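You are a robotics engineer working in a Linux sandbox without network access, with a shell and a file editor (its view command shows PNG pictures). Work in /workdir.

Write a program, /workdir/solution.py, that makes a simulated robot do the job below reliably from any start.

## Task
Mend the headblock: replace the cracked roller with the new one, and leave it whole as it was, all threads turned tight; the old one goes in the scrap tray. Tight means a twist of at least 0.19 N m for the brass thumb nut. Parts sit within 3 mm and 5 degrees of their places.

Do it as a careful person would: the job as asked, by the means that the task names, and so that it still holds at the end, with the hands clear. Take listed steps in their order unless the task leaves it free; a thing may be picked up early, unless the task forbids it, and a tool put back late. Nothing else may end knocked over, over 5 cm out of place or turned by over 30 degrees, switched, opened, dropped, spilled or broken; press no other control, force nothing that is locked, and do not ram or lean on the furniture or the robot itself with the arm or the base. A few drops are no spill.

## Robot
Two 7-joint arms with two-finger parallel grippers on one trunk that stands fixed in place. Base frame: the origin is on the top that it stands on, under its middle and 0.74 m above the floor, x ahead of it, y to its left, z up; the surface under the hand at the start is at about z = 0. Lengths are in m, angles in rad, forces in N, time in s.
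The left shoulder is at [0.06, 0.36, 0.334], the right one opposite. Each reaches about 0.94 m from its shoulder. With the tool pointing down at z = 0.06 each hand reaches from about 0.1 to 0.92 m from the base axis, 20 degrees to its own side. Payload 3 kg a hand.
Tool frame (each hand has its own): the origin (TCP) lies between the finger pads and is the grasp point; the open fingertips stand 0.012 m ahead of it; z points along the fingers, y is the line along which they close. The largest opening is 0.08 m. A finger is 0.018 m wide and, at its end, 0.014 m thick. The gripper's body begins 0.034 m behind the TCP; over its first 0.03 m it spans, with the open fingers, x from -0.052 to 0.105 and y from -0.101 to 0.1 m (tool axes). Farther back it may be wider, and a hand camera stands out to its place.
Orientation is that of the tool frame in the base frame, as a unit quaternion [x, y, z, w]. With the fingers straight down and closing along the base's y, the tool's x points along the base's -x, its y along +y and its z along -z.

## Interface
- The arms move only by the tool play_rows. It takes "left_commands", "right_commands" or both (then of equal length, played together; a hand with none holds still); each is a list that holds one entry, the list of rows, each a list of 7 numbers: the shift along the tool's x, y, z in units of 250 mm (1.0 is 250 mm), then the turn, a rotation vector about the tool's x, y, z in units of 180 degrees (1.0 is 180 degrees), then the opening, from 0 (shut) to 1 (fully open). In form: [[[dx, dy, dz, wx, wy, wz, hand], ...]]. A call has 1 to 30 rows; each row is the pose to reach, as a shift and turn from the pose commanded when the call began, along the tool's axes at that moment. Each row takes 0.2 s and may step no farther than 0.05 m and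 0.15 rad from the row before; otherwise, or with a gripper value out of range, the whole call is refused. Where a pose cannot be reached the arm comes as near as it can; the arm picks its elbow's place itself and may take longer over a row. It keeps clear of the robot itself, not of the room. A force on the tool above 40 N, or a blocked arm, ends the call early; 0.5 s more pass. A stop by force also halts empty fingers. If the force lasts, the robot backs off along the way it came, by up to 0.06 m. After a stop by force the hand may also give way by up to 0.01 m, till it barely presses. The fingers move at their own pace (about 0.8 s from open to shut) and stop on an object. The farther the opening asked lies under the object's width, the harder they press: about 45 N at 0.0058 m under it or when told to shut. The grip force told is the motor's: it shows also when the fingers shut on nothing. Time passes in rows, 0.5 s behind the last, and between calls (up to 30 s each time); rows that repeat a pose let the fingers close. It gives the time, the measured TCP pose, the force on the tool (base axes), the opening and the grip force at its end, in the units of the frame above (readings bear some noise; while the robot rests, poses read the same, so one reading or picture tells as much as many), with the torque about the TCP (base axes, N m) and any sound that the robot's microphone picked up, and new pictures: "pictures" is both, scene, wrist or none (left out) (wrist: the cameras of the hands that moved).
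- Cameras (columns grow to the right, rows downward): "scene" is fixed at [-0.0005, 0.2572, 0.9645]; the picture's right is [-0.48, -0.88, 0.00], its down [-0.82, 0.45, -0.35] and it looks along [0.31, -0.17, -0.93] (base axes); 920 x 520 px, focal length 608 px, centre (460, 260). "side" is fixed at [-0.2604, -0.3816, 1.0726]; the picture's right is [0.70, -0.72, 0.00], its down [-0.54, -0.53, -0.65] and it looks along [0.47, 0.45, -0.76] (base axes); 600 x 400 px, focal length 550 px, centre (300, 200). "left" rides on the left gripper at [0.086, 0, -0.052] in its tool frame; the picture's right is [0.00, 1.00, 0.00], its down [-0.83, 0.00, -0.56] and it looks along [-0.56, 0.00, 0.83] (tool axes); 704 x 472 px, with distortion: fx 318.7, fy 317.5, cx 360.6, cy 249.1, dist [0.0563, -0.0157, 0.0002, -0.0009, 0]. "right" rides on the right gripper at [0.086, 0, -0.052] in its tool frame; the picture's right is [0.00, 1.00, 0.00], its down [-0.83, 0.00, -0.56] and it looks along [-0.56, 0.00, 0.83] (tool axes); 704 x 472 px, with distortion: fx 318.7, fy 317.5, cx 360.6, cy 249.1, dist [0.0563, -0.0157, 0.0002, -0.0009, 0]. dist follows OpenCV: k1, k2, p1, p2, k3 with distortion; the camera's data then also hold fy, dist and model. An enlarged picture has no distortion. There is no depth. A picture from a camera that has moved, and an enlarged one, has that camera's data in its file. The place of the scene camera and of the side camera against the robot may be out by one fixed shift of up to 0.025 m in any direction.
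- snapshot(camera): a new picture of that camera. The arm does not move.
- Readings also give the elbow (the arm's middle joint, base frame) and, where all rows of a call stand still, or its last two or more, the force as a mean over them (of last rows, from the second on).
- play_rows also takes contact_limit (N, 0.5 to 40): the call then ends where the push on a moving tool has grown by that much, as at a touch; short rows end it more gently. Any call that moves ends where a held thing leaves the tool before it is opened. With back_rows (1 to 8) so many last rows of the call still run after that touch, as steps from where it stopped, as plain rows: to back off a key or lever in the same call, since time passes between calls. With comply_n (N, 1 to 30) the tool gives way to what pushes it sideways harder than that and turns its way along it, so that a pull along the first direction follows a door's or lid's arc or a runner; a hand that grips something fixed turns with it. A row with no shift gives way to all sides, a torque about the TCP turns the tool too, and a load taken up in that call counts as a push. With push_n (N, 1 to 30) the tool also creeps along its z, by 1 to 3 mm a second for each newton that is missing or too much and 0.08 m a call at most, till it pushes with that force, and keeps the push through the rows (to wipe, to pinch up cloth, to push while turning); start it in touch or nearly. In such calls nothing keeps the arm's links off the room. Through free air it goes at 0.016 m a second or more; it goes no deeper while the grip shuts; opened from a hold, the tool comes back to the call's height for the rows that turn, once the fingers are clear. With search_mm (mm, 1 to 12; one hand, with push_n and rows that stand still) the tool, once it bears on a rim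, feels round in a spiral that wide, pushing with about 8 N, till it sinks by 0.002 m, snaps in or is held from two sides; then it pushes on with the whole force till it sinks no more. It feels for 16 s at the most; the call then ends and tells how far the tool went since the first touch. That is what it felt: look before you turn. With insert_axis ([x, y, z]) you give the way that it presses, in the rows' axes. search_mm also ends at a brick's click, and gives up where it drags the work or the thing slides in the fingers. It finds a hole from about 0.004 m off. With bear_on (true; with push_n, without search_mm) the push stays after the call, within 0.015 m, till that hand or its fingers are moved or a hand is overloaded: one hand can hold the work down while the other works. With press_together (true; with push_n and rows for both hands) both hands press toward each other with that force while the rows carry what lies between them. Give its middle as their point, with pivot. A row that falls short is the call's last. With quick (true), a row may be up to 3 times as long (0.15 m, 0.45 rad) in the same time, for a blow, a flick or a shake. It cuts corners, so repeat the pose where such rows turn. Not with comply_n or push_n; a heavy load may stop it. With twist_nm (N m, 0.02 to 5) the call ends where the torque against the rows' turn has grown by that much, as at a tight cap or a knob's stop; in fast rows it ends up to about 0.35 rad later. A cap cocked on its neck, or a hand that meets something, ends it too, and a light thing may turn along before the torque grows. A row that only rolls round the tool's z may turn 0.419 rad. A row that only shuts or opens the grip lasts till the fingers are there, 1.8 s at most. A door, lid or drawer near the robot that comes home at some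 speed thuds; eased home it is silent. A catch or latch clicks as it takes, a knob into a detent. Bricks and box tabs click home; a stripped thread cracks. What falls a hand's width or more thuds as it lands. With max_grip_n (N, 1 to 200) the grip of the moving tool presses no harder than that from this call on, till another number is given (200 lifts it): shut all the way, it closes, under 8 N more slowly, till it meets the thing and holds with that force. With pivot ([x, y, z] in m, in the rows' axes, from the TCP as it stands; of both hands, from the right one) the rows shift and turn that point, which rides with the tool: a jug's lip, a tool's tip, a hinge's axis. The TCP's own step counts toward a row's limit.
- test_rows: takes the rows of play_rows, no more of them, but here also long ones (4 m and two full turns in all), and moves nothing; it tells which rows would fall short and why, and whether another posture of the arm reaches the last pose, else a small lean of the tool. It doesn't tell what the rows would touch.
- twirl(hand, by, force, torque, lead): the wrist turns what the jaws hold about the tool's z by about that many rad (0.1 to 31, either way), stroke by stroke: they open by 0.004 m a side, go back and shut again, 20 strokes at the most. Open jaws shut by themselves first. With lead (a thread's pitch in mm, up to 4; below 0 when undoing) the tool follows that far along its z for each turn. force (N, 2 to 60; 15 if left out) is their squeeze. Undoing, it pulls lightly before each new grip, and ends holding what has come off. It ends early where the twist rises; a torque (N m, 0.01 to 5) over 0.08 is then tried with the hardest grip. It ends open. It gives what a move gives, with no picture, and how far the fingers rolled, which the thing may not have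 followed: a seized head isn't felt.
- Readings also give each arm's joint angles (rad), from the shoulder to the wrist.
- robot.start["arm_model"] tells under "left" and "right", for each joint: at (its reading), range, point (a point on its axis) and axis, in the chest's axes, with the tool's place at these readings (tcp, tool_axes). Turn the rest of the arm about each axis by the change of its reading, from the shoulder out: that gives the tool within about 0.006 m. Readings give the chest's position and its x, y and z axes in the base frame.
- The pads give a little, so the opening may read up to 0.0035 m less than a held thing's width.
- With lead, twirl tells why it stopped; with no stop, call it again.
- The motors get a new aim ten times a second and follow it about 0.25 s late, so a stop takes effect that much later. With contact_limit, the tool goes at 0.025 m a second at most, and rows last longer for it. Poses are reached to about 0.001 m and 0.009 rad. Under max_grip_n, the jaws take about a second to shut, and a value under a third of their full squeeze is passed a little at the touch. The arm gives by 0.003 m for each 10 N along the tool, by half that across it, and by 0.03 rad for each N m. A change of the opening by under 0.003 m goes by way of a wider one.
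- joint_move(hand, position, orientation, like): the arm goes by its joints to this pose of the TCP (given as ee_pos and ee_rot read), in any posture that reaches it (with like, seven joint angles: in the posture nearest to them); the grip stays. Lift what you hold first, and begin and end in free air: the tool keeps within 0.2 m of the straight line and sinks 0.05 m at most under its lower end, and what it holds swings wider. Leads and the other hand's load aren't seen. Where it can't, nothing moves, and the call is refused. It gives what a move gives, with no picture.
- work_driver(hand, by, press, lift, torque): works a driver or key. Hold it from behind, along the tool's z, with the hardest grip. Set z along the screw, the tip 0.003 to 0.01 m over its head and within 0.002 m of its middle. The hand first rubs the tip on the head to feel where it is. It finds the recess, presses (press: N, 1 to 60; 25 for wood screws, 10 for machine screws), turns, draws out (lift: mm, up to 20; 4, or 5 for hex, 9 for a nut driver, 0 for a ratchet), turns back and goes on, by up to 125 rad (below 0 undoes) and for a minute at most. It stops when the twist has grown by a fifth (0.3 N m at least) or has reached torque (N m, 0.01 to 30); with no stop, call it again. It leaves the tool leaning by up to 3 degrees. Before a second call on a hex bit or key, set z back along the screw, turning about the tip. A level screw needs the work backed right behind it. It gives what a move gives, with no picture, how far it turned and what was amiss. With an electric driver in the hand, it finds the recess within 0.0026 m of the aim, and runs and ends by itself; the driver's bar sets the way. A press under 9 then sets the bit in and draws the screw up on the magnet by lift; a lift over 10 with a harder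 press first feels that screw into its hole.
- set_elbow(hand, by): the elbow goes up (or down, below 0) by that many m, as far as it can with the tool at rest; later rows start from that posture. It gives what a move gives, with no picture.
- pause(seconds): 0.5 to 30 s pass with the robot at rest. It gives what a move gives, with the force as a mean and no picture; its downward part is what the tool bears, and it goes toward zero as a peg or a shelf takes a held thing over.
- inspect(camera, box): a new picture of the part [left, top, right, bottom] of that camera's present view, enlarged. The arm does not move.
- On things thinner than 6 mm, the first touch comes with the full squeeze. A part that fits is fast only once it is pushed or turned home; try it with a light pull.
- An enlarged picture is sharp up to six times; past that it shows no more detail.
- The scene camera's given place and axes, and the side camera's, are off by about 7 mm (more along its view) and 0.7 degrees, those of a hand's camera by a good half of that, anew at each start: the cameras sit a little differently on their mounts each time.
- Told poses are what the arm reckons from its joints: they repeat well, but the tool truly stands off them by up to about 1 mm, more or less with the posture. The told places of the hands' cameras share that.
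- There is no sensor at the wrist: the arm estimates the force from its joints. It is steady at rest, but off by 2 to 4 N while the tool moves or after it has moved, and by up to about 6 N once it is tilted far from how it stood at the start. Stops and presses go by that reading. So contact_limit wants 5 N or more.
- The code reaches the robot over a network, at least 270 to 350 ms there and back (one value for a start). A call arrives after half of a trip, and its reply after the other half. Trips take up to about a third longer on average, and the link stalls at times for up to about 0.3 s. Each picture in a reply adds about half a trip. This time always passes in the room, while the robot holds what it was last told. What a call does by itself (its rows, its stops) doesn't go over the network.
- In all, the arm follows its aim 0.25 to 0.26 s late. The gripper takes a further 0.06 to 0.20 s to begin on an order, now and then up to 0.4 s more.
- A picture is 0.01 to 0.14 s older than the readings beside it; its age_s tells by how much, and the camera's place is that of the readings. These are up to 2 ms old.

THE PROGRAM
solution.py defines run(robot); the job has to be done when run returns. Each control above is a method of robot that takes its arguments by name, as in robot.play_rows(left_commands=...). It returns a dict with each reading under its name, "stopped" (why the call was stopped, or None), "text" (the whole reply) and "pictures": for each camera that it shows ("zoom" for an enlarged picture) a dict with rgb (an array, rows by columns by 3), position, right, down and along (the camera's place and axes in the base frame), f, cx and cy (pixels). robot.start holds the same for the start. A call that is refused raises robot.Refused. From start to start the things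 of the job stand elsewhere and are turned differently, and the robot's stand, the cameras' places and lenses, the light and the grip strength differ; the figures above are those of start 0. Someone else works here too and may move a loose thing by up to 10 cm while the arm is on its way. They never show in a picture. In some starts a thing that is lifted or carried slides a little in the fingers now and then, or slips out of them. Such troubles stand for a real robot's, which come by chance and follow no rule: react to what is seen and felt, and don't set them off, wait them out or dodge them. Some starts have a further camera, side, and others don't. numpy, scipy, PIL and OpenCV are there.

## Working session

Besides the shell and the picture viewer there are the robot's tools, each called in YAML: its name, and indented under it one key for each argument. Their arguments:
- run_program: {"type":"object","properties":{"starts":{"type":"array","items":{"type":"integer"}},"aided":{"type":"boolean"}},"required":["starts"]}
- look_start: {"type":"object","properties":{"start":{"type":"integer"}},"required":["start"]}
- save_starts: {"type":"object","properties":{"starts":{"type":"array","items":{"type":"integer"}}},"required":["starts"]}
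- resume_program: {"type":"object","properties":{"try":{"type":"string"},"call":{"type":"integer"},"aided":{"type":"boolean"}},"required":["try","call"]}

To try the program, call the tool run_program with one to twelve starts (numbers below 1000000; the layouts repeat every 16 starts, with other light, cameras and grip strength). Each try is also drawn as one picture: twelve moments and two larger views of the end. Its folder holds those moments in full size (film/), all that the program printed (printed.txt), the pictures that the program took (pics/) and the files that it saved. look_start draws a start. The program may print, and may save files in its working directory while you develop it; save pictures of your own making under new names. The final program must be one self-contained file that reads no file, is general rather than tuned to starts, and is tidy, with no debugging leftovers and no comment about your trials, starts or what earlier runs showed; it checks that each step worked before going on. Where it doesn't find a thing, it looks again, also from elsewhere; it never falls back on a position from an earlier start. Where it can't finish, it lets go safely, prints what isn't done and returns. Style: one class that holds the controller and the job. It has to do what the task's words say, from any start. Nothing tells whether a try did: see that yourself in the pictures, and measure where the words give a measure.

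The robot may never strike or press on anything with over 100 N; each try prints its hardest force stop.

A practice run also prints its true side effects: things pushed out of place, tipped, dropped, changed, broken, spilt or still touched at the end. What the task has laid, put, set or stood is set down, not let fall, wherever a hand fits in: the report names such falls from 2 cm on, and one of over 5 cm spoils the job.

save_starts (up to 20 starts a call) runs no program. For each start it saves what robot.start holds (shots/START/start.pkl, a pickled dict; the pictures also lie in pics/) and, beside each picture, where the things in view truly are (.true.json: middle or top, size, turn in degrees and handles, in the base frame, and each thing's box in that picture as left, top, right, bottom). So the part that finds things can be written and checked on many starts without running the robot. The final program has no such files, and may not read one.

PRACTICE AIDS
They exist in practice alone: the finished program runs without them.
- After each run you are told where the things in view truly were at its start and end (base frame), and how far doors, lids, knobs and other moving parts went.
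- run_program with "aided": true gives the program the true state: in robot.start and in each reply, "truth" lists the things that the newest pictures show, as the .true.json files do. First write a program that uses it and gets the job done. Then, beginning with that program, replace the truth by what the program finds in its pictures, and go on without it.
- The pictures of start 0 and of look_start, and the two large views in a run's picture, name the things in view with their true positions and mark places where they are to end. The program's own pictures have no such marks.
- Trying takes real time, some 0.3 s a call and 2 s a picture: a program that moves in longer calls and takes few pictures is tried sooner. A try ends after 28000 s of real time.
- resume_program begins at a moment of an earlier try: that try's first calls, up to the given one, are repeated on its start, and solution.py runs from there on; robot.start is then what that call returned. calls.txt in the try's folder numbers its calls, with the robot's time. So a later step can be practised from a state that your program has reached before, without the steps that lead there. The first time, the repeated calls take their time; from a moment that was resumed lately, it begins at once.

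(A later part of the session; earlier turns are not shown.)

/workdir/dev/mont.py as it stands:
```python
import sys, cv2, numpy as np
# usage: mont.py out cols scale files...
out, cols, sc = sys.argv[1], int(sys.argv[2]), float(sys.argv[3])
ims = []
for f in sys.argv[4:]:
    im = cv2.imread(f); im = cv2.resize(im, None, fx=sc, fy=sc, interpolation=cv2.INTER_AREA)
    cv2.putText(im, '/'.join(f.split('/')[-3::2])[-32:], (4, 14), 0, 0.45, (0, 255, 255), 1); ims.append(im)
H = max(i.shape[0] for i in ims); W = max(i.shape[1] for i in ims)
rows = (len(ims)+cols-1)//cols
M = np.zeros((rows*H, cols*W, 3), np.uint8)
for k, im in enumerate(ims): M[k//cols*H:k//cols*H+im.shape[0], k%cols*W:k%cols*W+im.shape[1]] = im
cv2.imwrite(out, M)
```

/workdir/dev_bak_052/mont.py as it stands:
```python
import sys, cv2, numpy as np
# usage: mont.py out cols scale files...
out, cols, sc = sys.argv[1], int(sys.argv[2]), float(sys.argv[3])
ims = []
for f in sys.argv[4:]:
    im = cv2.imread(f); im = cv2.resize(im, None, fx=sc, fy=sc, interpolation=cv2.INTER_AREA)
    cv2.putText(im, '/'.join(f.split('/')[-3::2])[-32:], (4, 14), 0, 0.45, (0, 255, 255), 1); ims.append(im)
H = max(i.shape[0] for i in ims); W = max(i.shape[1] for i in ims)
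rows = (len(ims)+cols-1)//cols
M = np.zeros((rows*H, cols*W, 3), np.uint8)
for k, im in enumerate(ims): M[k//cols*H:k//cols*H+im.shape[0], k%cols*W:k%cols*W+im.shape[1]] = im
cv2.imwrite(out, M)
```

```bash
cd /workdir; cat dev/d_job.py | head -520
```

```text
    # ------------------------------------------------------------ what stands where

    def seat_of(self, part):
        bearing = bearing_of(self.block)
        if part is self.cover:
            bearing = self.cover_bearing + wrapped(bearing - self.cover_bearing, np.pi)
        return placed(carried(self.block, part.seat + part.proud * UP), spun(bearing))

    def pose_of(self, part):
        return self.seat_of(part) if part.seated else part.pose

    def tray_at(self, point):
        trays = ((SCRAP_TRAY, self.scrap_tray), (SPARES_TRAY, self.spares_tray))
        return next((pose for shape, pose in trays if pose and over(point, shape, pose)), None)

    def floor_at(self, point):
        return TRAY_FLOOR if self.tray_at(point) else 0.0

    def stands_well(self, part):
        """Whether a loose part stands upright on the table or in a tray."""
        bottom = part.pose.at[2] - part.shape.half[2]
        return tilt_of(part.pose) < 0.12 and abs(bottom - self.floor_at(part.pose.at)) < 0.0035

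    def things(self):
        """The shapes and poses of the things that are known to stand on the table."""
        things = [(BLOCK, self.block), (LEAFLET, self.leaflet), (SCRAP_TRAY, self.scrap_tray), (SPARES_TRAY, self.spares_tray)]
        things += [(part.shape, self.pose_of(part)) for part in self.parts if self.block and part is not self.held]
        return [(shape, pose) for shape, pose in things if pose]

    def known_tops(self, *without):
        skipped = [self.pose_of(part).at for part in without if self.pose_of(part)]
        return np.vstack([self.bumps] + [carried(pose, shape.tops) for shape, pose in self.things()
                                         if not any(np.array_equal(pose.at, at) for at in skipped)])

    def tops(self, *without):
        """Points on the tops of all that the hand has to miss: the known things, and what was not seen to be empty."""
        levels = np.cumprod(~self.empty, axis=2).sum(2)
        others = (ROOM[:, :, 0] + 0.015 * levels[..., None] * UP)[levels > 0]
        for shape, pose in self.things():
            others = others[~over(others, shape, pose, 0.02)]
        return np.vstack([others, self.known_tops(*without)])

    # ------------------------------------------------------------ looking

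    def look(self):
        """A view from the working hand. It also brings up to date how a held part sits in the fingers."""
        view = view_of(self.call('snapshot', camera=self.hand)['pictures'][self.hand], self.mounts[self.hand])
        self.take_camera_pose(view.told)
        self.shot = getattr(self, 'shot', 0) + 1; self.note('look', self.shot, self.measured().at, (self.offsets[self.hand][:2] * 1e3).round(1))  # dev
        self.record()  # dev
        tool = self.measured()
        for side in (-1, 1):
            hide(view, carried(tool, finger_corners(self.reading('gripper_width'), side)))
        self.check_hold()
        if self.held:
            found = in_fingers(view, self.held.shape, tool, self.grip)
            self.note('grip', self.held.name, 'q %.2f' % found.quality, np.kron(np.eye(2), tool.axes.T) @ gap_between(joined(tool, self.grip), found) * [1e3, 1e3, 1e3, 57, 57, 57], 'w', self.reading('gripper_width'), self.true(self.held, found))  # dev
            if found.quality > 0.45 and self.hand in self.calibrated:
                self.grip = within(tool, found)
            hide(view, carried(joined(tool, self.grip), corners_of(self.held.shape)))
        self.empty |= seen_empty(view, self.leaflet)
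        return view

    def look_down_on(self, point, height, yaw=None, ahead=0.0):
        """A view of the point from about that height, with the camera looking toward yaw if one is given."""
        yaws = np.radians(np.arange(0, 360, 30)) if yaw is None else yaw + np.radians([0, -15, 15, -30, 30])
        wanted = yaw_of(self.aim.axes) if yaw is None else yaw
        choices = [(turn, lift, back) for turn in yaws for lift in (0, 0.04, 0.09) for back in (0, 0.04, 0.08)]
        poses = [[placed(at_height(point, height + lift) + (ahead - back) * heading(turn), pointing_down(turn))]
                 for turn, lift, back in choices]
        costs = [0.005 * abs(wrapped(turn - wanted)) + 0.1 * (lift + back) for turn, lift, back in choices]
        tops = self.tops()
        self.go(self.plans(poses, costs, tops, FULL_OPENING), tops)
        return self.look()

    def look_around(self, point):
        """Views of the point from two or more sides."""
        views, first = [], yaw_of(self.aim.axes)
        self.openings[self.hand] = FULL_OPENING
        for turn in np.radians([0, 80, -80, 180]):
            if len(views) < 3:
                with suppress(NoWay):
                    views.append(self.look_down_on(point, 0.16, first + turn))
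        return views

    def believable(self, found, shape, least):
        """The good sightings, leaving out what is only printed on the leaflet."""
        self.note('sight', [name for name, value in globals().items() if value is shape], *['| %s c%.2f q%.2f t%.0f' % (pose.at, pose.colour, pose.quality, np.degrees(tilt_of(pose))) for pose in found])  # dev
        return [pose for pose in found if pose.merit > least
                and (shape is LEAFLET or not self.leaflet or not over(pose.at, LEAFLET, self.leaflet))]

    def sight(self, views, shape, middle, reach, yaws, least):
        return self.believable(sightings(views, shape, middle, reach, yaws), shape, least)

    def survey(self, stations=STATIONS):
        """Looks over the whole table from high up."""
        self.openings[self.hand] = FULL_OPENING
        self.shift(at_height(self.aim.at, max(self.aim.at[2], 0.2 if self.leaflet else 0.38)))
        tops, self.views = self.tops(), []
        for point, yaw, lean in stations:
            pose = placed(np.multiply(point, (1, self.arm.side, 1)), pointing_down(*np.radians([self.arm.side * yaw, lean])))
            plans = self.plans([[pose]], [0], tops, FULL_OPENING)
            if plans and self.travel(plans[0], tops):
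                self.views.append(self.look())
        if not self.views:
            raise Trouble('the camera gets no view of the table')
        self.map_table()
        self.empty = np.any([seen_empty(view, self.leaflet) for view in self.views], axis=0)

    def map_table(self):
        half_turn = np.radians(np.arange(0, 180, 8))
        for name, shape, yaws, colour in (('leaflet', LEAFLET, np.radians(np.arange(-160, -19, 4)), 0.7),
                                          ('scrap_tray', SCRAP_TRAY, half_turn, 0.65), ('spares_tray', SPARES_TRAY, half_turn, 0.65)):
            found = [pose for pose in self.sight(self.views, shape, TABLE, TABLE_REACH, yaws, 0.15) if pose.colour > colour]
            if found:
                slid = [joined(found[0], placed((along, 0, 0), np.eye(3))) for along in np.linspace(-0.03, 0.03, 7)]
                poses = [refined(self.views, shape, pose, 0.008, turn=0.03) for pose in slid if shape is LEAFLET]
                setattr(self, name, max(found[:1] + poses, key=lambda pose: pose.quality))

    def block_shape(self):
        if not self.cover.seated:
            return BLOCK
        return closed_block([nut.seat + nut.proud * UP if nut.seated else None for nut in self.nuts])

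    def find_block(self, views, reach=0.14):
        """Looks for the headblock around its last place, and either way round if it is open; tells whether it showed."""
        shape, ways = self.block_shape(), [0.0] if self.cover.seated else [0.0, np.pi]
        views = self.apart_from_others(None, views)
        found = max((refined(views, shape, placed(self.block.at, spun(way) @ self.block.axes), 0.003, turn=0.02) for way in ways),
                    key=lambda pose: pose.support)
        if found.quality < 0.8:
            yaws = np.add.outer(ways, bearing_of(self.block) + np.radians(np.arange(-48, 49, 4))).ravel()
            for pose in self.sight(views, shape, self.block.at, reach, yaws, 0.12):
                if pose.colour > 0.55 and pose.support > 1.1 * found.support:
                    found = pose
        self.note('block', 'q %.2f s %.0f' % (found.quality, found.support), found.at, (found.at - self.block.at) * 1e3, 'turn %.2f' % np.degrees(wrapped(bearing_of(found) - bearing_of(self.block))), self.true(SimpleNamespace(name='headblock'), found))  # dev
        if found.quality < 0.35:
            return False
        if found.axes[:, 0] @ self.block.axes[:, 0] < 0:
            self.nuts.reverse()
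            self.nuts[0].seat, self.nuts[1].seat = self.nuts[1].seat, self.nuts[0].seat
        self.block = placed(at_height(found.at, 0), found.axes)
        return True

    def apart_from_others(self, part, views):
        """The views without the other round parts, which could be taken for the part (None: for the headblock)."""
        others = [other for other in self.parts if other.shape.rounds and other is not part and other is not self.held]
        others = [other for other in others if (part and (other.shape is NUT or not self.cover.seated) if other.seated
                                                else other.pose and not other.lost)]
        return [without(view, [carried(self.pose_of(other), corners_of(other.shape)) for other in others]) for view in views]

    def place_at(self, part, pose):
        """Notes where a part lies; of its two like ends, each stays the one that it was."""
        turn = wrapped(bearing_of(pose) - bearing_of(part.pose)) if part.pose else 0.0
        part.pose = placed(pose.at, pose.axes @ spun(np.pi * (abs(turn) > np.pi / 2)))

    def find_upright(self, part, views, middle, reach):
        """Looks for a part that stands on the table or in a tray; tells whether it showed."""
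        shape = part.shape
        views, middle = self.apart_from_others(part, views), at_height(middle, shape.half[2] + TRAY_FLOOR / 2)
        found = self.believable(sightings(views, shape, middle, reach, shape.yaws, TRAY_FLOOR / 2), shape, 0.3)
        if not found:
            return False
        best = min((pose for pose in found if pose.merit > 0.7 * found[0].merit), key=lambda pose: apart(pose.at, middle))
        best = placed(at_height(best.at, self.floor_at(best.at) + shape.half[2]), best.axes)
        self.place_at(part, refined(views, shape, best, 0.003, turn=0.02 * (shape is COVER)))
        return True

    def find_fallen(self, part, views, middle, reach):
        """Looks for a part that may lie anyhow; tells whether it showed."""
        views, last = self.apart_from_others(part, views), part.pose.at if part.pose else middle
        found = self.believable(tumbled(views, part.shape, middle, reach, self.known_tops(part)), part.shape, 0.4)
        if found:
            best = max(found, key=lambda pose: pose.merit - 0.4 * apart(pose.at, last))
            self.place_at(part, right_side_up(views, part.shape, best))
        return bool(found)

    def measure(self, part, views, span):
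        """The part's pose, fitted afresh near its last one."""
        level = part.seated or self.stands_well(part)
        rise = 0.006 if part.seated and part.shape is NUT else 0.001 if level else 0.002
        return refined(views, part.shape, self.pose_of(part), span, rise, 0.015 * (part is self.cover), 0 if level else 0.03)

    def find(self, part, views):
        """Looks for a part around its last place; tells whether it showed."""
        if part.seated:
            return self.find_block(views)
        if self.stands_well(part) and self.find_upright(part, views, part.pose.at, 0.14):
            return True
        return self.measure(part, views, 0.003).quality > 0.45 or self.find_fallen(part, views, part.pose.at, 0.04)

    def search(self, part):
        """Looks for a part all over the table, from more places if need be."""
        for stations in (STATIONS, MORE_STATIONS):
            self.survey(stations)
            block_shows = self.find_block(self.views, 0.25)
            if block_shows if part.seated else self.find_upright(part, self.views, TABLE, TABLE_REACH):
                return
            if not part.seated and self.find_fallen(part, self.views, TABLE, TABLE_REACH):
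                return
        raise Trouble(f'the {part.name} is not to be seen')

    def calibrate_camera(self):
        """Finds how the camera sits on the hand by looking at the headblock from all sides."""
        shape, views, guesses = self.block_shape(), [], []
        self.mounts[self.hand][:] = 0
        front = wrapped(bearing_of(self.block) + np.pi / 2, np.pi)
        for turn, height, ahead in CALIBRATION_STATIONS:
            with suppress(NoWay):
                view = self.look_down_on(self.block.at, height, front + self.arm.side * np.radians(turn), ahead)
                view, = self.apart_from_others(None, [view])
                yaws = bearing_of(self.block) + np.radians(np.arange(-32, 33, 4))
                found = [pose for rise in (0, -0.012, 0.012)
                         for pose in sightings([view], shape, self.block.at + rise * UP, 0.13, yaws, 0.006)]
                for pose in sorted(self.believable(found, shape, 0.3), key=lambda pose: -pose.support)[:1]:
                    self.block = placed(at_height(pose.at, 0), pose.axes)
                    views.append(view)
                    guesses.append(pose)
        if len(views) < 4:
            raise NoWay('the camera gets too few views of the headblock')
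        block = calibrate(views, shape, guesses)
        qualities = [fit([view], shape, block, np.zeros(6), rounds=1).quality for view in views]
        self.note('MOUNT', np.degrees(self.mounts[self.hand][:3]), self.mounts[self.hand][3:] * 1e3, np.array(qualities), np.array([guess.quality for guess in guesses]), block.at)  # dev
        if any(quality < 0.75 * guess.quality for quality, guess in zip(qualities, guesses)):
            self.mounts[self.hand][:] = 0
            raise Trouble('the views of the headblock disagree')
        self.block = block
        self.calibrated.add(self.hand)

    def prepare(self):
        """Parks the left arm and finds the headblock and the things around it."""
        self.hand = 'left'
        self.park()
        self.hand = 'right'
        for stations in (STATIONS, MORE_STATIONS):
            self.survey(stations)
            found = self.sight(self.views, self.block_shape(), TABLE, TABLE_REACH, np.radians(np.arange(0, 180, 6)), 0.1)
            self.block = next((pose for pose in found if pose.colour > 0.6), self.block)
            if self.block and self.leaflet:
                break
        if not self.block:
            raise Trouble('the headblock is not to be seen')
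        self.calibrate_camera()
        self.cover_bearing = bearing_of(self.block)
        self.map_table()
        if not self.find_upright(self.new_roller, self.views, TABLE, TABLE_REACH):
            self.search(self.new_roller)

    # ------------------------------------------------------------ taking and putting down

    def lower(self, goal, beyond=0.0, step=0.005):
< truncated lines 252-276 >
...np.radians(np.arange(0, 360, 22.5))

    def approach(self, poses, part, height, strokes=0):
        """Travels to that height over one of the poses. With strokes (1: undoing, -1: doing up) the hand
        is given the widest swing that there is room for. Returns the pose and that swing."""
        tops = self.tops(*([] if part is self.held else [part]))
        opening = 2 * part.shape.half[1] + 0.012
        opening = opening if self.held else min(opening, self.openings[self.hand])
        if strokes:
            tops = tops[~over(tops, BLOCK, self.block)]
        if part.seated or part is self.held:
            tops = tops[apart(tops, self.seat_of(part).at) > 0.008]
        ranked = []
        for eighths in (6, 5, 4, 3, 2, 1) if strokes else (0,):
            turns = strokes * np.arange(1, 2 * eighths + 1) * np.pi / 8
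            sequences = [[raised(pose, height), raised(pose, 0.03), pose] + [placed(pose.at, spun(turn) @ pose.axes) for turn in turns]
                         for pose in poses]
            costs = [0.001 * abs(wrapped(yaw_of(pose.axes) - yaw_of(self.aim.axes))) + 0.08 * abs(lean_of(pose.axes))
                     + 0.002 * (6 - eighths) for pose in poses]
            plans = self.plans(sequences, costs, tops, opening)
            for plan in plans:
                plan.swing = eighths * np.pi / 4
            ranked = sorted(ranked + plans[:2 if strokes else 6], key=lambda plan: -plan.score)
            if eighths < 2 or len(ranked) > 3 and min(ranked[0].margin, ranked[0].room) > 0.012:
                with suppress(NoWay):
                    plan = self.go(ranked, self.tops())
                    return plan.poses[2], plan.swing
                ranked = []
        raise NoWay(f'the arm finds no way to the {part.name}')

    def draw_out(self, part):
        """Presses the shut fingers on a part that they can't get around, and draws it to where there is more room."""
        def room(way):
            return sum(things.query((outline + share * way)[:, :2])[0].min() for share in (0.3, 0.6, 1))

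        pose, tops, depth = part.pose, self.tops(part), depth_of(part.shape, part.pose.axes)
        things, outline = cKDTree(tops[tops[:, 2] > pose.at[2] - depth + 0.004, :2]), carried(pose, part.shape.tops)
        way = max((0.036 * heading(angle) for angle in np.radians(np.arange(0, 360, 15))), key=room)
        self.bumps, self.openings[self.hand] = self.bumps[:0], 0.0
        press, _ = self.approach([placed(pose.at + (depth + FINGERTIP) * UP, pointing_down(yaw, lean)) for lean in LEANS
                                  for yaw in bearing_of(pose) + np.radians(np.arange(0, 360, 30))], part, 0.03)
        self.lower(press, 2 * depth, 0.003)
        self.play([self.aim] * 6 + glide(self.aim, placed(self.aim.at + way, self.aim.axes), 0.003), touching=True, push_n=8)
        self.aims[self.hand] = self.measured()
        self.shift(self.aim.at + 0.04 * UP, step=0.01)
        part.pose = placed(pose.at + way / 2, pose.axes)

    def approach_to_grasp(self, part, strokes):
        """Travels high over the part with the jaws as wide as there is room for.
        Returns the pose to grasp it in, the hand's swing there and whether the fingers fit around it."""
        pose, tops = self.pose_of(part), self.known_tops(part)
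        grasps = [self.grasp_pose(part, pose, yaw, lean) for lean in (LEANS[:1] if part.seated else LEANS)
                  for yaw in self.yaws_for(part, pose, part.seated)]
        grasps = [grasp for grasp in grasps if apart(grasp.at, pose.at) < 0.004]
        if part.seated:
            self.openings[self.hand] = 2 * part.shape.half[1] + (0.011 if part is self.old_roller else 0.016)
            return *self.approach(grasps, part, 0.12, strokes), True
        for slack in (0.016, 0.009):
            opening = self.openings[self.hand] = 2 * part.shape.half[1] + slack
            if fitting := [grasp for grasp in grasps if hand_margin(grasp, opening - 0.003, tops) > -0.001]:
                with suppress(NoWay):
                    return *self.approach(fitting, part, 0.12), True
        return *self.approach(grasps, part, 0.12), False

    def close_in(self, part, strokes):
        """Brings the open hand just over the part, wherever it is now.
        Returns the part's pose, the pose to grasp it in and the hand's swing there."""
        for _ in range(5):
            planned = self.pose_of(part)
            grasp, swing, roomy = self.approach_to_grasp(part, strokes)
            views = [self.look()]
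            if not self.find(part, views):
                self.search(part)
                continue
            pose, lean = self.pose_of(part), lean_of(grasp.axes)
            turn = wrapped(bearing_of(pose) - bearing_of(planned)) * (part.seated or part is self.cover)
            if apart(pose.at, planned.at) > 0.012 or abs(turn) > 0.15:
                continue
            if not roomy and not self.tray_at(pose.at):
                self.draw_out(part)
                continue
            yaw = yaw_of(grasp.axes) + turn
            hover = raised(self.grasp_pose(part, pose, yaw, lean), 0.04)
            self.shift(hover.at, hover.axes)
            views.append(self.look())
            found = self.measure(part, views, 0.002)
            self.note('fetch', part.name, 'q %.2f' % found.quality, found.at, (found.at - pose.at) * 1e3, self.true(part, found))  # dev
            if not part.seated and self.stands_well(part) and is_upturned(right_side_up(views, part.shape, found)):
                break
            if fit(views[1:], part.shape, found, np.zeros(6), rounds=1).quality > 0.35 and found.quality > 0.45:
                yaw += wrapped(bearing_of(found) - yaw, np.pi) * (part is self.cover)
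                return found, self.grasp_pose(part, found, yaw, lean), swing
        part.pose, part.seated, part.lost = self.pose_of(part), False, True
        raise Trouble(f'the {part.name} does not lie as it seemed to')

    def fetch(self, part, strokes=0):
        """Finds the part and shuts the fingers on it. Returns the swing that the hand has there."""
        found, grasp, swing = self.close_in(part, strokes)
        self.shift(grasp.at + 0.033 * UP, grasp.axes)
        if self.lower(grasp) > 0.0018 and self.lower(grasp) > 0.0018:
            tips = [(0, side * (self.reading('gripper_width') / 2 + 0.007), FINGERTIP) for side in (-1, 1)]
            self.bumps = np.vstack([self.bumps, carried(self.measured(), tips)])
            raise Trouble(f'the fingers meet something beside the {part.name}')
        self.shut_jaws(HARD_GRIP if strokes > 0 else FIRM_GRIP)
        if not self.holds(part):
            raise Trouble(f'the fingers missed the {part.name}')
        yaw = yaw_of(grasp.axes)
        tipped = np.arctan2(found.axes[:, 2] @ heading(yaw), found.axes[2, 2])
        other_end = part is self.cover and abs(wrapped(bearing_of(found) - yaw)) > np.pi / 2
        part.pose = placed(found.at, spun(yaw) @ turned([0, tipped, 0]) @ spun(np.pi * other_end))
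        self.held, self.grip = part, within(placed(self.measured().at, grasp.axes), part.pose)
        self.bumps = self.bumps[:0]
        self.grip.at[1] = 0.0
        return swing

    def lift(self):
        """Takes the held part up, slowly and feeling, as it may be on a pin."""
        part, start = self.held, self.aim.at
        was_seated, part.seated = part.seated, False
        if not any(self.shift(start + 0.028 * UP, step=0.005, touching=True, contact_limit=9) for _ in range(2)):
            self.lower(placed(start, self.aim.axes))
            self.release()
            part.seated = was_seated
            raise Trouble(f'the {part.name} sticks')

    def tool_for(self, pose):
        """The pose of the tool that brings the held part to the given one."""
        axes = pose.axes @ self.grip.axes.T
        return placed(pose.at - axes @ self.grip.at, axes)

    def tipped_since(self, grip):
        """Whether the held part has tipped so far in the fingers that the hand's way has to be planned anew."""
        return np.linalg.norm(turn_between(grip.axes, self.grip.axes)) > 0.15

    def resting(self, point, yaw, lean):
        """The pose of the tool at which the held part touches down on the point, as upright as the hand can lean it."""
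        shape, top = self.held.shape, self.grip.axes[:, 2]
        righting = wrapped(np.arctan2(top[0], -top[2]) - 0.35, np.pi) + 0.35
        axes = pointing_down(yaw, np.clip(righting + lean, -0.3, 0.75)) @ self.grip.axes
        tool = self.tool_for(placed(point + depth_of(shape, axes) * UP, axes))
        tips = carried(tool, [(x, 0, FINGERTIP) for x in (-0.009, 0.009)])
        return raised(tool, max(point[2] + 0.0005 - tips[:, 2].min(), 0))

    def release(self, by=0.012):
        part, self.held = self.held, None
        pose = joined(self.measured(), self.grip)
        part.pose, part.lost = placed(pose.at, spun(bearing_of(pose))), tilt_of(pose) > 0.5
        self.open_jaws(2 * part.shape.half[1] + by)

    def free_places(self, shape):
        """Bare places near the headblock with room for the hand: (point, yaw, cost). The best one is kept for the cover."""
        feet = [disc(0.1, 0.1, *arm.points[0, :2]) for arm in self.arms.values()] + [disc(0.07, 0.1)]
        tops = np.vstack([self.tops()] + feet)
        if self.cover.seated and shape is not COVER:
            for point, yaw, _ in sorted(self.free_places(COVER), key=lambda place: place[2])[:1]:
                tops = np.vstack([tops, carried(placed(point, spun(yaw)), slab(0.094, 0.045, 0.01))])
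        things, tall_things = cKDTree(tops[:, :2]), cKDTree(tops[tops[:, 2] > 0.035, :2])
        points = ROOM[10:54:2, 16:96:2, 0].reshape(-1, 3)
        shoulders = [apart(points, self.arms[hand].points[0]) for hand in (self.hand, OTHER[self.hand])]
        awkward = 0.03 * apart(points, self.block.at) + (0.2, 0.06) @ np.maximum(ROOM_TO_GRASP - np.array(shoulders), 0)
        spine = [(share * (shape.half[0] - shape.half[1]), 0, 0) for share in np.linspace(-1, 1, 7)]
        spine += [(0, side * 0.02, 0) for side in (-1, 1)]
        body = [(0, -0.06, 0), (0, 0, 0), (0, 0.06, 0), (-0.06, 0, 0)]
        places = []
        for yaw in np.radians(np.arange(0, 360, 30)):
            room, hand_room = (tree.query((points[:, None] + offsets @ spun(yaw).T)[..., :2])[0].min(1) - radius
                               for tree, offsets, radius in ((things, spine, shape.half[1]), (tall_things, body, 0.055)))
            costs = awkward + 0.5 * np.maximum(0.03 - room, 0) + 0.5 * np.maximum(0.02 - hand_room, 0)
            costs[room < 0.008] = np.inf
            for _ in range(8):
                best = costs.argmin()
                if np.isfinite(costs[best]):
                    places.append((points[best], yaw, costs[best]))
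                costs[apart(points, points[best]) < 0.05] = np.inf
        return places

    def put_down(self, places, costs, shade):
        """Sets the held part down at the best of the places (point, yaw, lean), if the ground there shows that shade.
        Tells whether it did; a place that is not free is noted as taken."""
        shape, tops = self.held.shape, self.tops()
        rests = [self.resting(*place) for place in places]
        costs = [cost + 0.001 * abs(wrapped(place[1] - yaw_of(self.aim.axes))) for place, cost in zip(places, costs)]
        plans = self.plans([[raised(rest, 0.04), raised(rest, 0.004)] for rest in rests], costs, tops, 2 * shape.half[1] + 0.012)
        place, grip = places[self.go(plans, tops).index], self.grip
        spot = placed(place[0], spun(place[1]))
        ground = carried(spot, slab(shape.half[0] + 0.004, shape.half[1] + 0.004, 0))
        for _ in range(3 if shows(self.look(), ground, shade) else 0):
            if self.tipped_since(grip):
                break
            rest = self.resting(*place)
            self.shift(rest.at + 0.016 * UP, rest.axes)
            if self.lower(rest, 0.004, 0.003) < 0.003:
                self.release()
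                self.shift(self.aim.at + 0.05 * UP)
                return True
            self.look()
        self.shift(at_height(self.aim.at, self.resting(*place).at[2] + 0.04))
        self.empty[over(ROOM[:, :, 0], shape, spot, 0.01), :2] = False
        return False

    def set_aside(self):
        part = self.held
        for _ in range(4):
            places = self.free_places(part.shape)
            if places and self.put_down([(point, yaw, 0.0) for point, yaw, _ in places], [cost for _, _, cost in places], 'table'):
                return
        raise Trouble(f'there is no room for the {part.name}')

    def turn_over(self):
        """Passes the held part to the other hand, which takes it from the opposite side."""
        part, holder, posture = self.held, self.hand, np.array([0.9, -0.25, -0.5, 2.42, 1.7, 1.2, -0.7])
        self.shift(at_height(self.aim.at, 0.45))
        self.look()
        sideways = pointing_down(-self.arm.side * np.pi / 2, np.pi / 2) @ spun(-self.arm.side * np.pi / 4)
        if self.swing(placed([0.47, 0.0, 0.47], sideways), posture):
            pose, (beside, turn) = joined(self.measured(), self.grip), (0.03, 0.0) if part is self.cover else (0.0, np.pi / 2)
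            take = min((joined(pose, placed((beside, 0, part.shape.half[2]), pointing_down(turn + way))) for way in (0, np.pi)),
                       key=lambda tool: tool.axes[0, 0])
            self.hand, self.held = OTHER[holder], None
            with suppress(Trouble):
                self.open_jaws(2 * part.shape.half[1] + 0.018)
                if self.swing(backed(take, 0.12), posture) and self.shift(backed(take, 0.03).at, take.axes) \
                        and self.shift(take.at, take.axes, 0.005, touching=True, contact_limit=8):
                    self.shut_jaws(FIRM_GRIP)
                    if self.holds(part):
                        holder, self.grip = self.hand, within(self.measured(), pose)
            self.note('handover', holder, self.reading('gripper_width'), self.reading('wrist_force'))  # dev
            self.hand = OTHER[holder]
            with suppress(Trouble):
                self.open_jaws(2 * part.shape.half[1] + 0.018)
                self.shift(backed(self.aim, 0.12).at, step=0.02)
                self.change_hands()
            self.hand, self.held = holder, part
        self.look()

    def recover(self, part):
        """Finds a part that was lost. Unless it has come to rest in its place, it is stood upright on the table."""
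        for _ in range(6):
            self.take_calibrated_hand()
            views = self.look_around(part.pose.at)
            if not self.find_fallen(part, views, part.pose.at, 0.15):
                self.search(part)
                continue
            off = part.pose.at - carried(self.block, part.seat)
            self.note('fallen', part.name, part.pose.at, 'tilt %.0f' % np.degrees(tilt_of(part.pose)), self.true(part, part.pose))  # dev
```

```bash
cd /workdir; cat dev/d_job.py | tail -n +521; cat dev/f_run.py
```

```text
            if np.hypot(*off[:2]) < 0.004 and off[2] < 0.0028 + THREAD * (part.shape is NUT) and tilt_of(part.pose) < 0.1:
                part.seated, part.proud = True, np.clip(off[2], 0, THREAD) * (part.shape is NUT)
            if part.seated or self.stands_well(part) or part is self.old_roller and self.in_scrap_tray():
                part.lost = False
                return
            self.choose_hand((part.pose.at, ROOM_TO_GRASP))
            self.fetch(part)
            self.lift()
            if is_upturned(part.pose):
                self.turn_over()
            self.set_aside()
            part.lost = True
        raise Trouble(f'the {part.name} does not stand upright')

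    # ------------------------------------------------------------ threads

    def roll(self, turn, rise, **limits):
        """Turns the hand slowly about its own axis, anticlockwise from above; tells whether it got all the way."""
        count = int(np.ceil(abs(turn) / (0.16 if self.squeeze == LIGHT_GRIP else 0.11)))
        poses = [joined(self.aim, placed([0, 0, -share * rise], spun(-share * turn))) for share in np.arange(1, count + 1) / count]
        whole = self.play(poses, touching=True, **limits)
        if 'force' in (self.state['stopped'] or ''):
            raise Trouble('the arm met something')
        return whole

    def regrip(self, turn, axis):
        """Lets go of the nut, turns the hand by that much about the stud's axis and takes the nut again."""
        nut, count = self.held, int(np.ceil(abs(turn) / 0.3))
        start = self.grasp_pose(nut, placed(at_height(axis, NUT_SEAT + nut.proud), np.eye(3)), yaw_of(self.aim.axes))
        poses = [placed(start.at, spun(share * turn) @ start.axes) for share in np.arange(count + 1) / count]
        self.play([self.aim] + poses + [poses[-1]] * 2, [0.037] * (count + 3) + [0.0], touching=True)
        self.note('regrip', self.reading('gripper_width'), self.measured().at, self.reading('wrist_force'), self.reading('wrist_torque')[2])  # dev
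        if not self.holds(nut):
            raise Trouble('the fingers lost the nut')

    def proud_of(self, nut):
        """How far the nut in the fingers stands above its seat: as reckoned, unless it is plainly seen otherwise."""
        seen = joined(self.measured(), self.grip).at[2] - NUT_SEAT
        self.note('proud', seen * 1e3, nut.proud * 1e3)  # dev
        return nut.proud if abs(seen - nut.proud) < 0.0025 else seen

    def comes_away(self, nut):
        """Raises the nut a little, if it looks undone, and tells whether the cover stays behind."""
        start, cover = self.aim, self.measure(self.cover, [self.look()], 0.002)
        if self.proud_of(nut) < THREAD:
            return False
        self.shut_jaws(FIRM_GRIP)
        risen = self.shift(start.at + 0.005 * UP, step=0.003, touching=True, contact_limit=9)
        stayed = fit([self.look()], COVER, cover, [0.0005] * 3 + [0] * 3)
        self.note('away', risen, 'q %.2f -> %.2f' % (cover.quality, stayed.quality), (stayed.at - cover.at) * 1e3, self.reading('wrist_force'))  # dev
        if risen and stayed.quality > 0.6 * cover.quality and stayed.at[2] < cover.at[2] + 0.0015:
            return True
        self.shift(start.at, step=0.003, touching=True)
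        return False

    def unscrew(self, nut):
        """Undoes the nut, stroke by stroke, and ends holding it just over its thread. While a nut
        runs free it is held lightly, so that the arm isn't tied stiffly to the headblock."""
        swing = self.fetch(nut, strokes=1)
        axis, undone = self.aim.at, self.proud_of(nut)
        for _ in range(int(3 * THREAD / PITCH * 2 * np.pi / swing)):
            tight = undone < 0.0002
            turn = min(swing, np.pi / 2) if tight else swing
            rise = PITCH * turn / (2 * np.pi)
            self.shut_jaws(HARD_GRIP if tight else LIGHT_GRIP)
            if not self.roll(turn, np.clip(THREAD - undone, 0, rise)):
                raise Trouble('the nut does not turn')
            undone += rise
            nut.proud = np.clip(undone, 0, THREAD)
            if undone > THREAD + 0.0009:
                if self.comes_away(nut):
                    return
                undone = nut.proud = np.clip(self.proud_of(nut), 0, THREAD - 0.0005)
            self.regrip(-turn, axis)
        raise Trouble('the nut does not come off')

    def screw_tight(self, nut):
        """Turns the nut down until it is tight: the twist stays high, or the nut's corners force the jaws apart."""
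        swing = self.fetch(nut, strokes=-1)
        axis, height, left = self.aim.at, self.proud_of(nut), swing
        if height > THREAD + 0.003:
            nut.seated, nut.proud = False, THREAD
            raise Trouble('the nut is not on its thread')
        idle, twists, narrowest = [self.reading('wrist_torque')[2]], None, self.reading('gripper_width')
        while height > -0.003:
            nut.proud = np.clip(height, 0, THREAD)
            if left < 0.04:
                self.regrip(swing, axis)
                idle.append(self.reading('wrist_torque')[2])
                left = swing
            before, feeling = yaw_of(self.aim.axes), twists is not None
            self.shut_jaws(FIRM_GRIP if feeling or height < 0.001 else LIGHT_GRIP)
            turn = min(left, 0.06) if feeling else left
            drop = min(nut.proud, PITCH * turn / (2 * np.pi))
            whole = self.roll(-turn, -drop, **({} if feeling else {'twist_nm': 0.26}))
            if not whole:
                turn = np.clip((before - yaw_of(self.aim.axes) + 0.1) % (2 * np.pi) - 0.1, 0, turn)
            left, height = left - turn, height - PITCH * turn / (2 * np.pi)
            twist, width = self.reading('wrist_torque')[2] - np.median(idle), self.reading('gripper_width')
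            self.note('turn', whole, 'h %.2f' % (height * 1e3), 'twist %.2f' % twist, 'base %.2f' % np.median(idle), feeling, width, self.reading('wrist_force'), [(t['centre'][2], t['yaw']) for t in self.state.get('truth', []) if 'nut' in t['name']])  # dev
            narrowest = min(narrowest, width)
            if feeling or not whole or twist > 0.26:
                twists = (twists or []) + [twist]
                if len(twists) > 2 and np.mean(twists[-3:]) > (0.2 if width > narrowest + 0.0007 else 0.33):
                    nut.proud = 0.0
                    return
                if len(twists) > 5 and np.mean(twists[-6:]) < 0.08:
                    twists = None
        self.release()
        nut.seated, nut.lost = False, True
        raise Trouble('the nut does not get tight')

    # ------------------------------------------------------------ putting parts on their pins

    def look_beside_cover(self):
        """A view of the open headblock past the cover in the hand."""
        tool = self.tool_for(self.seat_of(self.cover))
        poses = [[placed(at_height(tool.at, height) + aside * tool.axes[:, 1], tool.axes)]
                 for aside in (-0.1, 0.1) for height in (0.12, 0.15)]
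        tops = self.tops()
        self.go(self.plans(poses, [0, 0.003] * 2, tops, 0.05), tops)
        return self.look()

    def hover_over_seat(self, part):
        """Brings the held part over its seat. Returns the pose that it is to have there, measured afresh."""
        for _ in range(4):
            views = [self.look_beside_cover()] if part is self.cover else []
            if views and not self.find_block(views):
                break
            planned, seat, grip = self.block, self.seat_of(part), self.grip
            yaws = [bearing_of(seat)] if part is self.cover else self.yaws_for(part, seat, True)
            tool, _ = self.approach([self.tool_for(placed(seat.at, spun(yaw))) for yaw in yaws], part, 0.05)
            yaw = bearing_of(joined(tool, self.grip))
            views.append(self.look())
            if not self.find_block(views, 0.003 if part is self.cover else 0.14):
                break
            turn = wrapped(bearing_of(self.block) - bearing_of(planned))
            if apart(self.block.at, planned.at) > 0.008 or abs(turn) > 0.1 or self.tipped_since(grip):
                continue
            seat = self.seat_of(part)
            if part.shape is not NUT:
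                return seat if part is self.cover else placed(seat.at, spun(yaw + turn))
            stud = refined(views, STUD, placed(at_height(seat.at, 0), np.eye(3)), 0.0015)
            self.note('stud', 'q %.2f' % stud.quality, stud.at, (stud.at - seat.at)[:2] * 1e3)  # dev
            return placed(at_height(stud.at if stud.quality > 0.4 else seat.at, seat.at[2]), spun(yaw))
        raise Trouble(f'the seat of the {part.name} does not show')

    def mount_part(self, part):
        """Lowers the held part over its pin or pins, feeling round for them if it catches, and lets go of it there."""
        def gap():
            pose = joined(self.measured(), self.grip)
            return pose.at[2] - seat.at[2] if tilt_of(pose) < 0.2 else np.inf

        pin = {NUT_SEAT: 0.0065, COVER_SEAT: 0.016, ROLLER_SEAT: 0.026}[part.seat[2]]
        for _ in range(3):
            seat = self.hover_over_seat(part)
            goal = self.tool_for(seat)
            self.shift(goal.at + (pin + 0.01) * UP, goal.axes)
            if self.lower(goal, 0.004, 0.003) > 0.002:
                self.look()
                if 0.002 < gap() < pin + 0.004:
                    self.play([self.aim] * 2, touching=True, push_n=6, search_mm=4)
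                    self.aims[self.hand] = self.measured()
                    self.look()
                    self.note('felt', 'gap %.1f' % (gap() * 1e3), (self.measured().at - goal.at) * 1e3)  # dev
            if abs(gap()) < 0.0032:
                self.record()  # dev
                self.release(0.008)
                part.seated = True
                return
            self.shift(at_height(self.aim.at, goal.at[2] + pin + 0.015), step=0.008, touching=True)
        raise Trouble(f'the {part.name} does not go on')

    def check_seated(self, part):
        """Backs away from the part and makes sure by eye that it sits on its seat."""
        views = []
        for rise in (0.04, 0.08):
            self.shift(self.aim.at + rise * UP)
            views.append(self.look())
        seat = self.seat_of(part)
        found = refined(views, part.shape, seat, 0.002, 0.003, 0.01 * (part is self.cover), 0.02)
        self.note('seated', part.name, 'q %.2f' % found.quality, (found.at - seat.at) * 1e3, 'tilt %.1f' % np.degrees(tilt_of(found)), self.true(part, found))  # dev
        if found.quality < 0.4 or abs(found.at[2] - seat.at[2]) > 0.0028:
            part.pose, part.seated, part.lost = seat, False, True
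            raise Trouble(f'the {part.name} does not sit right')

    # ------------------------------------------------------------ the steps of the job

    def seat_place(self, part):
        return self.seat_of(part).at, ROOM_TO_TURN if part.shape is NUT else ROOM_TO_GRASP

    def choose_hand(self, *places):
        """Goes on with the arm that lies better for the places."""
        if self.ease(OTHER[self.hand], places) > self.ease(self.hand, places):
            self.change_hands()
        if self.hand not in self.calibrated:
            self.calibrate_camera()

    def take_calibrated_hand(self):
        if self.hand not in self.calibrated:
            self.change_hands()

    def take_off(self, part):
        if part.seated:
            self.choose_hand(self.seat_place(part))
            self.unscrew(part) if part.shape is NUT else self.fetch(part)
            self.lift()
            self.set_aside()

    def find_open_block(self):
        if not self.find_block([self.look_down_on(self.block.at, 0.18)]):
            self.search(self.old_roller)

    def find_scrap_tray(self):
        """Finds the scrap tray; returns a view of it from above."""
        for stations in (None,) if self.held else (None, STATIONS, MORE_STATIONS):
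            if stations:
                self.survey(stations)
            if self.scrap_tray:
                view = self.look_down_on(self.scrap_tray.at, 0.18)
                found = self.sight([view], SCRAP_TRAY, self.scrap_tray.at, 0.14, np.radians(np.arange(0, 180, 8)), 0.2)
                if found and found[0].colour > 0.5:
                    unmoved = refined([view], SCRAP_TRAY, self.scrap_tray, 0.003, turn=0.02)
                    self.scrap_tray = max(found[0], unmoved, key=lambda pose: pose.support)
                    return view
        raise Trouble('the scrap tray is not to be seen')

    def in_scrap_tray(self):
        pose = self.old_roller.pose
        return self.scrap_tray and over(pose.at, SCRAP_TRAY, self.scrap_tray, -0.008) and pose.at[2] < 0.026

    def is_scrapped(self):
        """Looks into the scrap tray; tells whether the cracked roller lies in it."""
        roller, views = self.old_roller, [self.find_scrap_tray()]
        if roller.seated:
            return False
        found = self.find_upright(roller, views, self.scrap_tray.at, 0.06) or self.find_fallen(roller, views, self.scrap_tray.at, 0.06)
        return found and self.in_scrap_tray()

    def scrap_old_roller(self):
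        if self.is_scrapped():
            return
        self.choose_hand((self.pose_of(self.old_roller).at, ROOM_TO_GRASP), (self.scrap_tray.at, ROOM_TO_LEAN))
        self.fetch(self.old_roller)
        self.lift()
        spots = np.array([(x, y, TRAY_FLOOR) for x, y in ((0, 0), (-0.02, 0), (0.02, 0), (0, -0.015), (0, 0.015))])
        for _ in range(3):
            places = [(spot, yaw, lean) for spot in carried(self.scrap_tray, spots)
                      for yaw in np.radians(np.arange(0, 360, 30)) for lean in (0, 0.2, 0.4)]
            costs = [0.1 * apart(spot, self.scrap_tray.at) + 0.02 * lean for spot, _, lean in places]
            if self.put_down(places, costs, 'red'):
                break
            self.find_scrap_tray()
        if self.held or not self.is_scrapped():
            raise Trouble('the cracked roller is not in the scrap tray')

    def put_on(self, part):
        """Puts a part on its seat. One that only a leaning hand can reach is first moved to a freer place."""
        if part.seated:
            return
        for last_chance in (False, False, True):
            self.choose_hand((part.pose.at, ROOM_TO_GRASP), self.seat_place(part))
            self.fetch(part)
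            self.lift()
            if last_chance or abs(lean_of(self.aim.axes)) < 0.1:
                break
            self.set_aside()
        self.mount_part(part)
        if part.shape is not NUT:
            self.check_seated(part)

    def do_up(self, nut):
        self.put_on(nut)
        self.choose_hand(self.seat_place(nut))
        self.screw_tight(nut)
        self.release()
        self.check_seated(nut)

    def let_go(self):
        """Sets down what the hand carries, away from where the trouble arose, and gets the hand clear."""
        with suppress(Trouble):
            if self.held and not self.held.seated:
                self.shift(self.aim.at + 0.03 * UP, step=0.005, contact_limit=9)
                self.empty[apart(ROOM[:, :, 0], self.aim.at) < 0.05, :2] = False
                self.set_aside()
        with suppress(Trouble):
            if part := self.held:
                if not part.seated:
                    self.lower(placed(at_height(self.aim.at, FINGERTIP), self.aim.axes))
                self.release()
                part.lost = not part.seated
        for _ in range(3):
            if self.reading('finger_force') > 5 and self.reading('gripper_width') > 0.003:
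                with suppress(Trouble):
                    self.open_jaws(self.reading('gripper_width') + 0.01)
        with suppress(Trouble):
            self.shift(at_height(self.aim.at, max(self.aim.at[2], 0.16)))

    def attempt(self, name, step, *arguments):
        """Looks over the table, as things may have been moved, and does a step; after a trouble it starts afresh.
        Tells whether the step got done."""
        for troubles in range(8):
            try:
                self.note('STEP', name)  # dev
                if step != self.prepare:
                    self.take_calibrated_hand()
                    self.survey()
                    if troubles:
                        self.find_block(self.views, 0.25)
                for part in self.parts:
                    if part.lost:
                        self.recover(part)
                step(*arguments)
                self.shunned = None
                return True
            except Trouble as trouble:
                print(f'{name}: {trouble}.')
                self.note('TROUBLE', trouble)  # dev
                self.shunned = self.hand if isinstance(trouble, NoWay) else None
                self.let_go()
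        return False

    def mend(self):
        steps = [('find the headblock', self.prepare),
                 ('take off the first nut', self.take_off, self.nuts[0]),
                 ('take off the second nut', self.take_off, self.nuts[1]),
                 ('take off the cover', self.take_off, self.cover),
                 ('look into the headblock', self.find_open_block),
                 ('put the cracked roller in the scrap tray', self.scrap_old_roller),
                 ('put the new roller on', self.put_on, self.new_roller),
                 ('put the cover on', self.put_on, self.cover),
                 ('do up the first nut', self.do_up, self.nuts[0]),
                 ('do up the second nut', self.do_up, self.nuts[1]),
                 ('see that the cracked roller is still in the tray', self.scrap_old_roller)]
        while steps and self.attempt(*steps[0]):
            steps.pop(0)
        self.let_go()
        print('Not done: ' + '; '.join(step[0] for step in steps) if steps else 'The headblock is mended.')


def run(robot):
    HeadblockMender(robot).mend()
```

```bash
cd /workdir; grep -n "bracket" -B25 -A25 dev/a_geom.py | sed -n 1,120p
```

```text
152-def arm_balls(arm, postures):
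153-    """The arm as balls: 6 for its foot and shoulder, then the links, then 9 for the hand."""
154-    points, axes, tcp, tool = forward(arm, postures)
155-    shoulder, upper, elbow, wrist = points[:, 0], points[:, 2], points[:, 3], points[:, 5]
156-    forearm = axes[:, 4] * np.sign(np.sum(axes[:, 4] * (wrist - elbow), 1))[:, None]
157-    x, y, z = tool[..., 0], tool[..., 1], tool[..., 2]
158-    balls = [(shoulder - k * UP, r) for k, r in ((0.19, 0.065), (0.13, 0.065), (0.06, 0.07))]
159-    balls += [(shoulder + k * axes[:, 1], 0.065) for k in (-0.07, 0, 0.07)]
160-    balls += [(shoulder + k * (upper - shoulder), 0.065) for k in (0.25, 0.45, 0.65, 0.85)]
161-    balls += [(elbow + k * axes[:, 3], 0.06) for k in (-0.055, 0, 0.055)]
162-    balls += [(wrist - k * forearm, 0.058) for k in (0.33, 0.27, 0.21)]
163-    balls += [(wrist - k * forearm - 0.075 * axes[:, 5], 0.04) for k in (0.14, 0.07, 0)]
164-    balls += [(wrist, 0.055)]
165-    balls += [(tcp - k * z, 0.05) for k in (0.245, 0.19, 0.135, 0.055)]
166-    balls += [(tcp - 0.058 * z + k * y, 0.025) for k in (-0.079, -0.05, 0.05, 0.079)]
167-    balls += [(tcp - 0.062 * z + 0.085 * x, 0.03)]
168-    return np.stack([centre for centre, _ in balls], 1), np.array([radius for _, radius in balls])
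169-
170-
171-def posture_margin(arm, postures, other_balls):
172-    """How far the postures stay from the trunk, the arms' feet, the other arm, the own shoulder and the joints' ends."""
173-    postures = np.atleast_2d(postures)
174-    centres, radii = arm_balls(arm, postures)
175-    moving, sizes = centres[:, 6:], radii[6:]
176-    trunk = np.hypot(moving[..., 0], moving[..., 1]) - 0.03 - sizes
177:    bracket = np.maximum(np.abs(moving - [0.0, 0.0, 0.05]) - [0.075, 0.035, 0.06], 0)
178:    bracket = np.linalg.norm(bracket, axis=2) - sizes
179-    beside = np.minimum(apart(moving, arm.points[0]), apart(moving, other_balls[0][0, 0])) - 0.097
180-    feet = np.hypot(np.maximum(beside, 0), np.maximum(moving[..., 2] - 0.155, 0)) - sizes
181-    other = np.linalg.norm(moving[:, :, None] - other_balls[0][0], axis=3) - sizes[:, None] - other_balls[1]
182-    own = np.linalg.norm(centres[:, -10:, None] - centres[:, None, :6], axis=3) - radii[-10:, None] - radii[:6]
183-    joints = 0.2 * np.minimum(postures - arm.low, arm.high - postures).min(1)
184:    return np.min([trunk.min(1), bracket.min(1), feet.min(1), other.min((1, 2)), own.min((1, 2)), joints], axis=0)
185-
186-
187-def hand_margin(pose, opening, tops, load=None):
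188-    """How far the hand stays from the tops of things. Each box is (x, y, half x, half y, lowest z)."""
189-    local = (tops[apart(tops, pose.at) < 0.3] - pose.at) @ pose.axes
190-    if not len(local):
191-        return 0.1
192-    half = opening / 2
193-    boxes = [(0, 0, 0.052, 0.101, -0.034), (0.08, 0, 0.032, 0.03, -0.032),
194-             (0, 0, 0.009, half + 0.014, FINGERTIP), (0, 0, 0.011, half + 0.034, -0.008)]
195-    boxes = np.array(boxes + ([load] if load else []))
196-    beyond = np.stack([np.abs(local[:, None, 0] - boxes[:, 0]) - boxes[:, 2],
197-                       np.abs(local[:, None, 1] - boxes[:, 1]) - boxes[:, 3],
198-                       local[:, None, 2] - boxes[:, 4]], 2)
199-    return (np.linalg.norm(np.maximum(beyond, 0), axis=2) + np.minimum(beyond.max(2), 0)).min()
200-
201-
```

```bash
cd /workdir; python3 dev/mont.py tmp/a.png 2 1.0 runs/055_start114/pics/188_right.png runs/055_start114/pics/191_right.png runs/055_start114/pics/000_side.png runs/055_start114/pics/000_scene.png; cat runs/055_start114/pics/188_right.json; cat runs/055_start114/pics/191_right.json; sed -n 252,278p dev/d_job.py
```

```text
{"position": [0.2856, -0.0006, 0.2121], "right": [0.0005, -1.0, -0.0016], "down": [-0.8259, -0.0013, 0.5638], "along": [-0.5638, 0.001, -0.8259], "f": 318.7, "cx": 360.6, "cy": 249.1, "fy": 317.5, "dist": [0.0563, -0.0157, 0.0002, -0.0009, 0], "model": "radial", "age_s": 0.02}{"position": [0.2306, 0.1609, 0.1925], "right": [0.7052, -0.7091, 0.0025], "down": [-0.5853, -0.58, 0.5666], "along": [-0.4003, -0.4011, -0.824], "f": 318.7, "cx": 360.6, "cy": 249.1, "fy": 317.5, "dist": [0.0563, -0.0157, 0.0002, -0.0009, 0], "model": "radial", "age_s": 0.04}        """Goes down to the goal, or a little beyond, till it touches; tells how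 far above the goal it ended."""
        near = placed(at_height(goal.at, min(goal.at[2] + 0.004, self.aim.at[2] - 0.0005)), goal.axes)
        self.play(glide(self.aim, near, step) + glide(near, raised(goal, -beyond), 0.0015), touching=True, contact_limit=6)
        gap = self.measured().at[2] - goal.at[2]
        self.note('lower', 'gap %.1f' % (gap * 1e3), 'off', ((self.measured().at - goal.at)[:2] * 1e3).round(1), self.reading('wrist_force'))  # dev
        return gap

    def grasp_pose(self, part, pose, yaw, lean=0.0):
        """Where the tool holds the part well, with the fingertips and the camera short of what the part lies on."""
        above = part.shape.half[2] if abs(pose.axes[2, 2]) > 0.88 else 0.004
        least = FINGERTIP + 0.002 + 0.005 * abs(lean) - min(depth_of(part.shape, pose.axes), pose.at[2] + 0.0005)
        tool = placed(pose.at + max(above + 0.0005, least) * UP, pointing_down(yaw, lean))
        return backed(tool, max(0.003 - carried(tool, CAMERA_CORNER)[2], 0) / np.cos(lean))

    def yaws_for(self, part, pose, on_seat):
        """The yaws of the hand at which its fingers fit around the part; the top of a tipped one is to face the camera."""
        if part is self.cover:
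            return bearing_of(pose) + np.array([0, np.pi])
        if part.shape is not NUT and on_seat:
            return bearing_of(self.block) + np.radians([55, 62, 70, 235, 242, 250])
        tilt, away = tilt_of(pose), np.arctan2(-pose.axes[1, 2], -pose.axes[0, 2])
        if 0.2 < tilt < np.pi - 0.2:
            either_way = not 0.4 < tilt < np.pi - 0.4 or part.shape is not NUT and tilt > 1.3
            return away + np.radians([0, -8, 8] + [180, 172, 188] * int(either_way))
        return bearing_of(not on_seat and self.tray_at(pose.at) or self.block) + np.radians(np.arange(0, 360, 22.5))

    def approach(self, poses, part, height, strokes=0):
```

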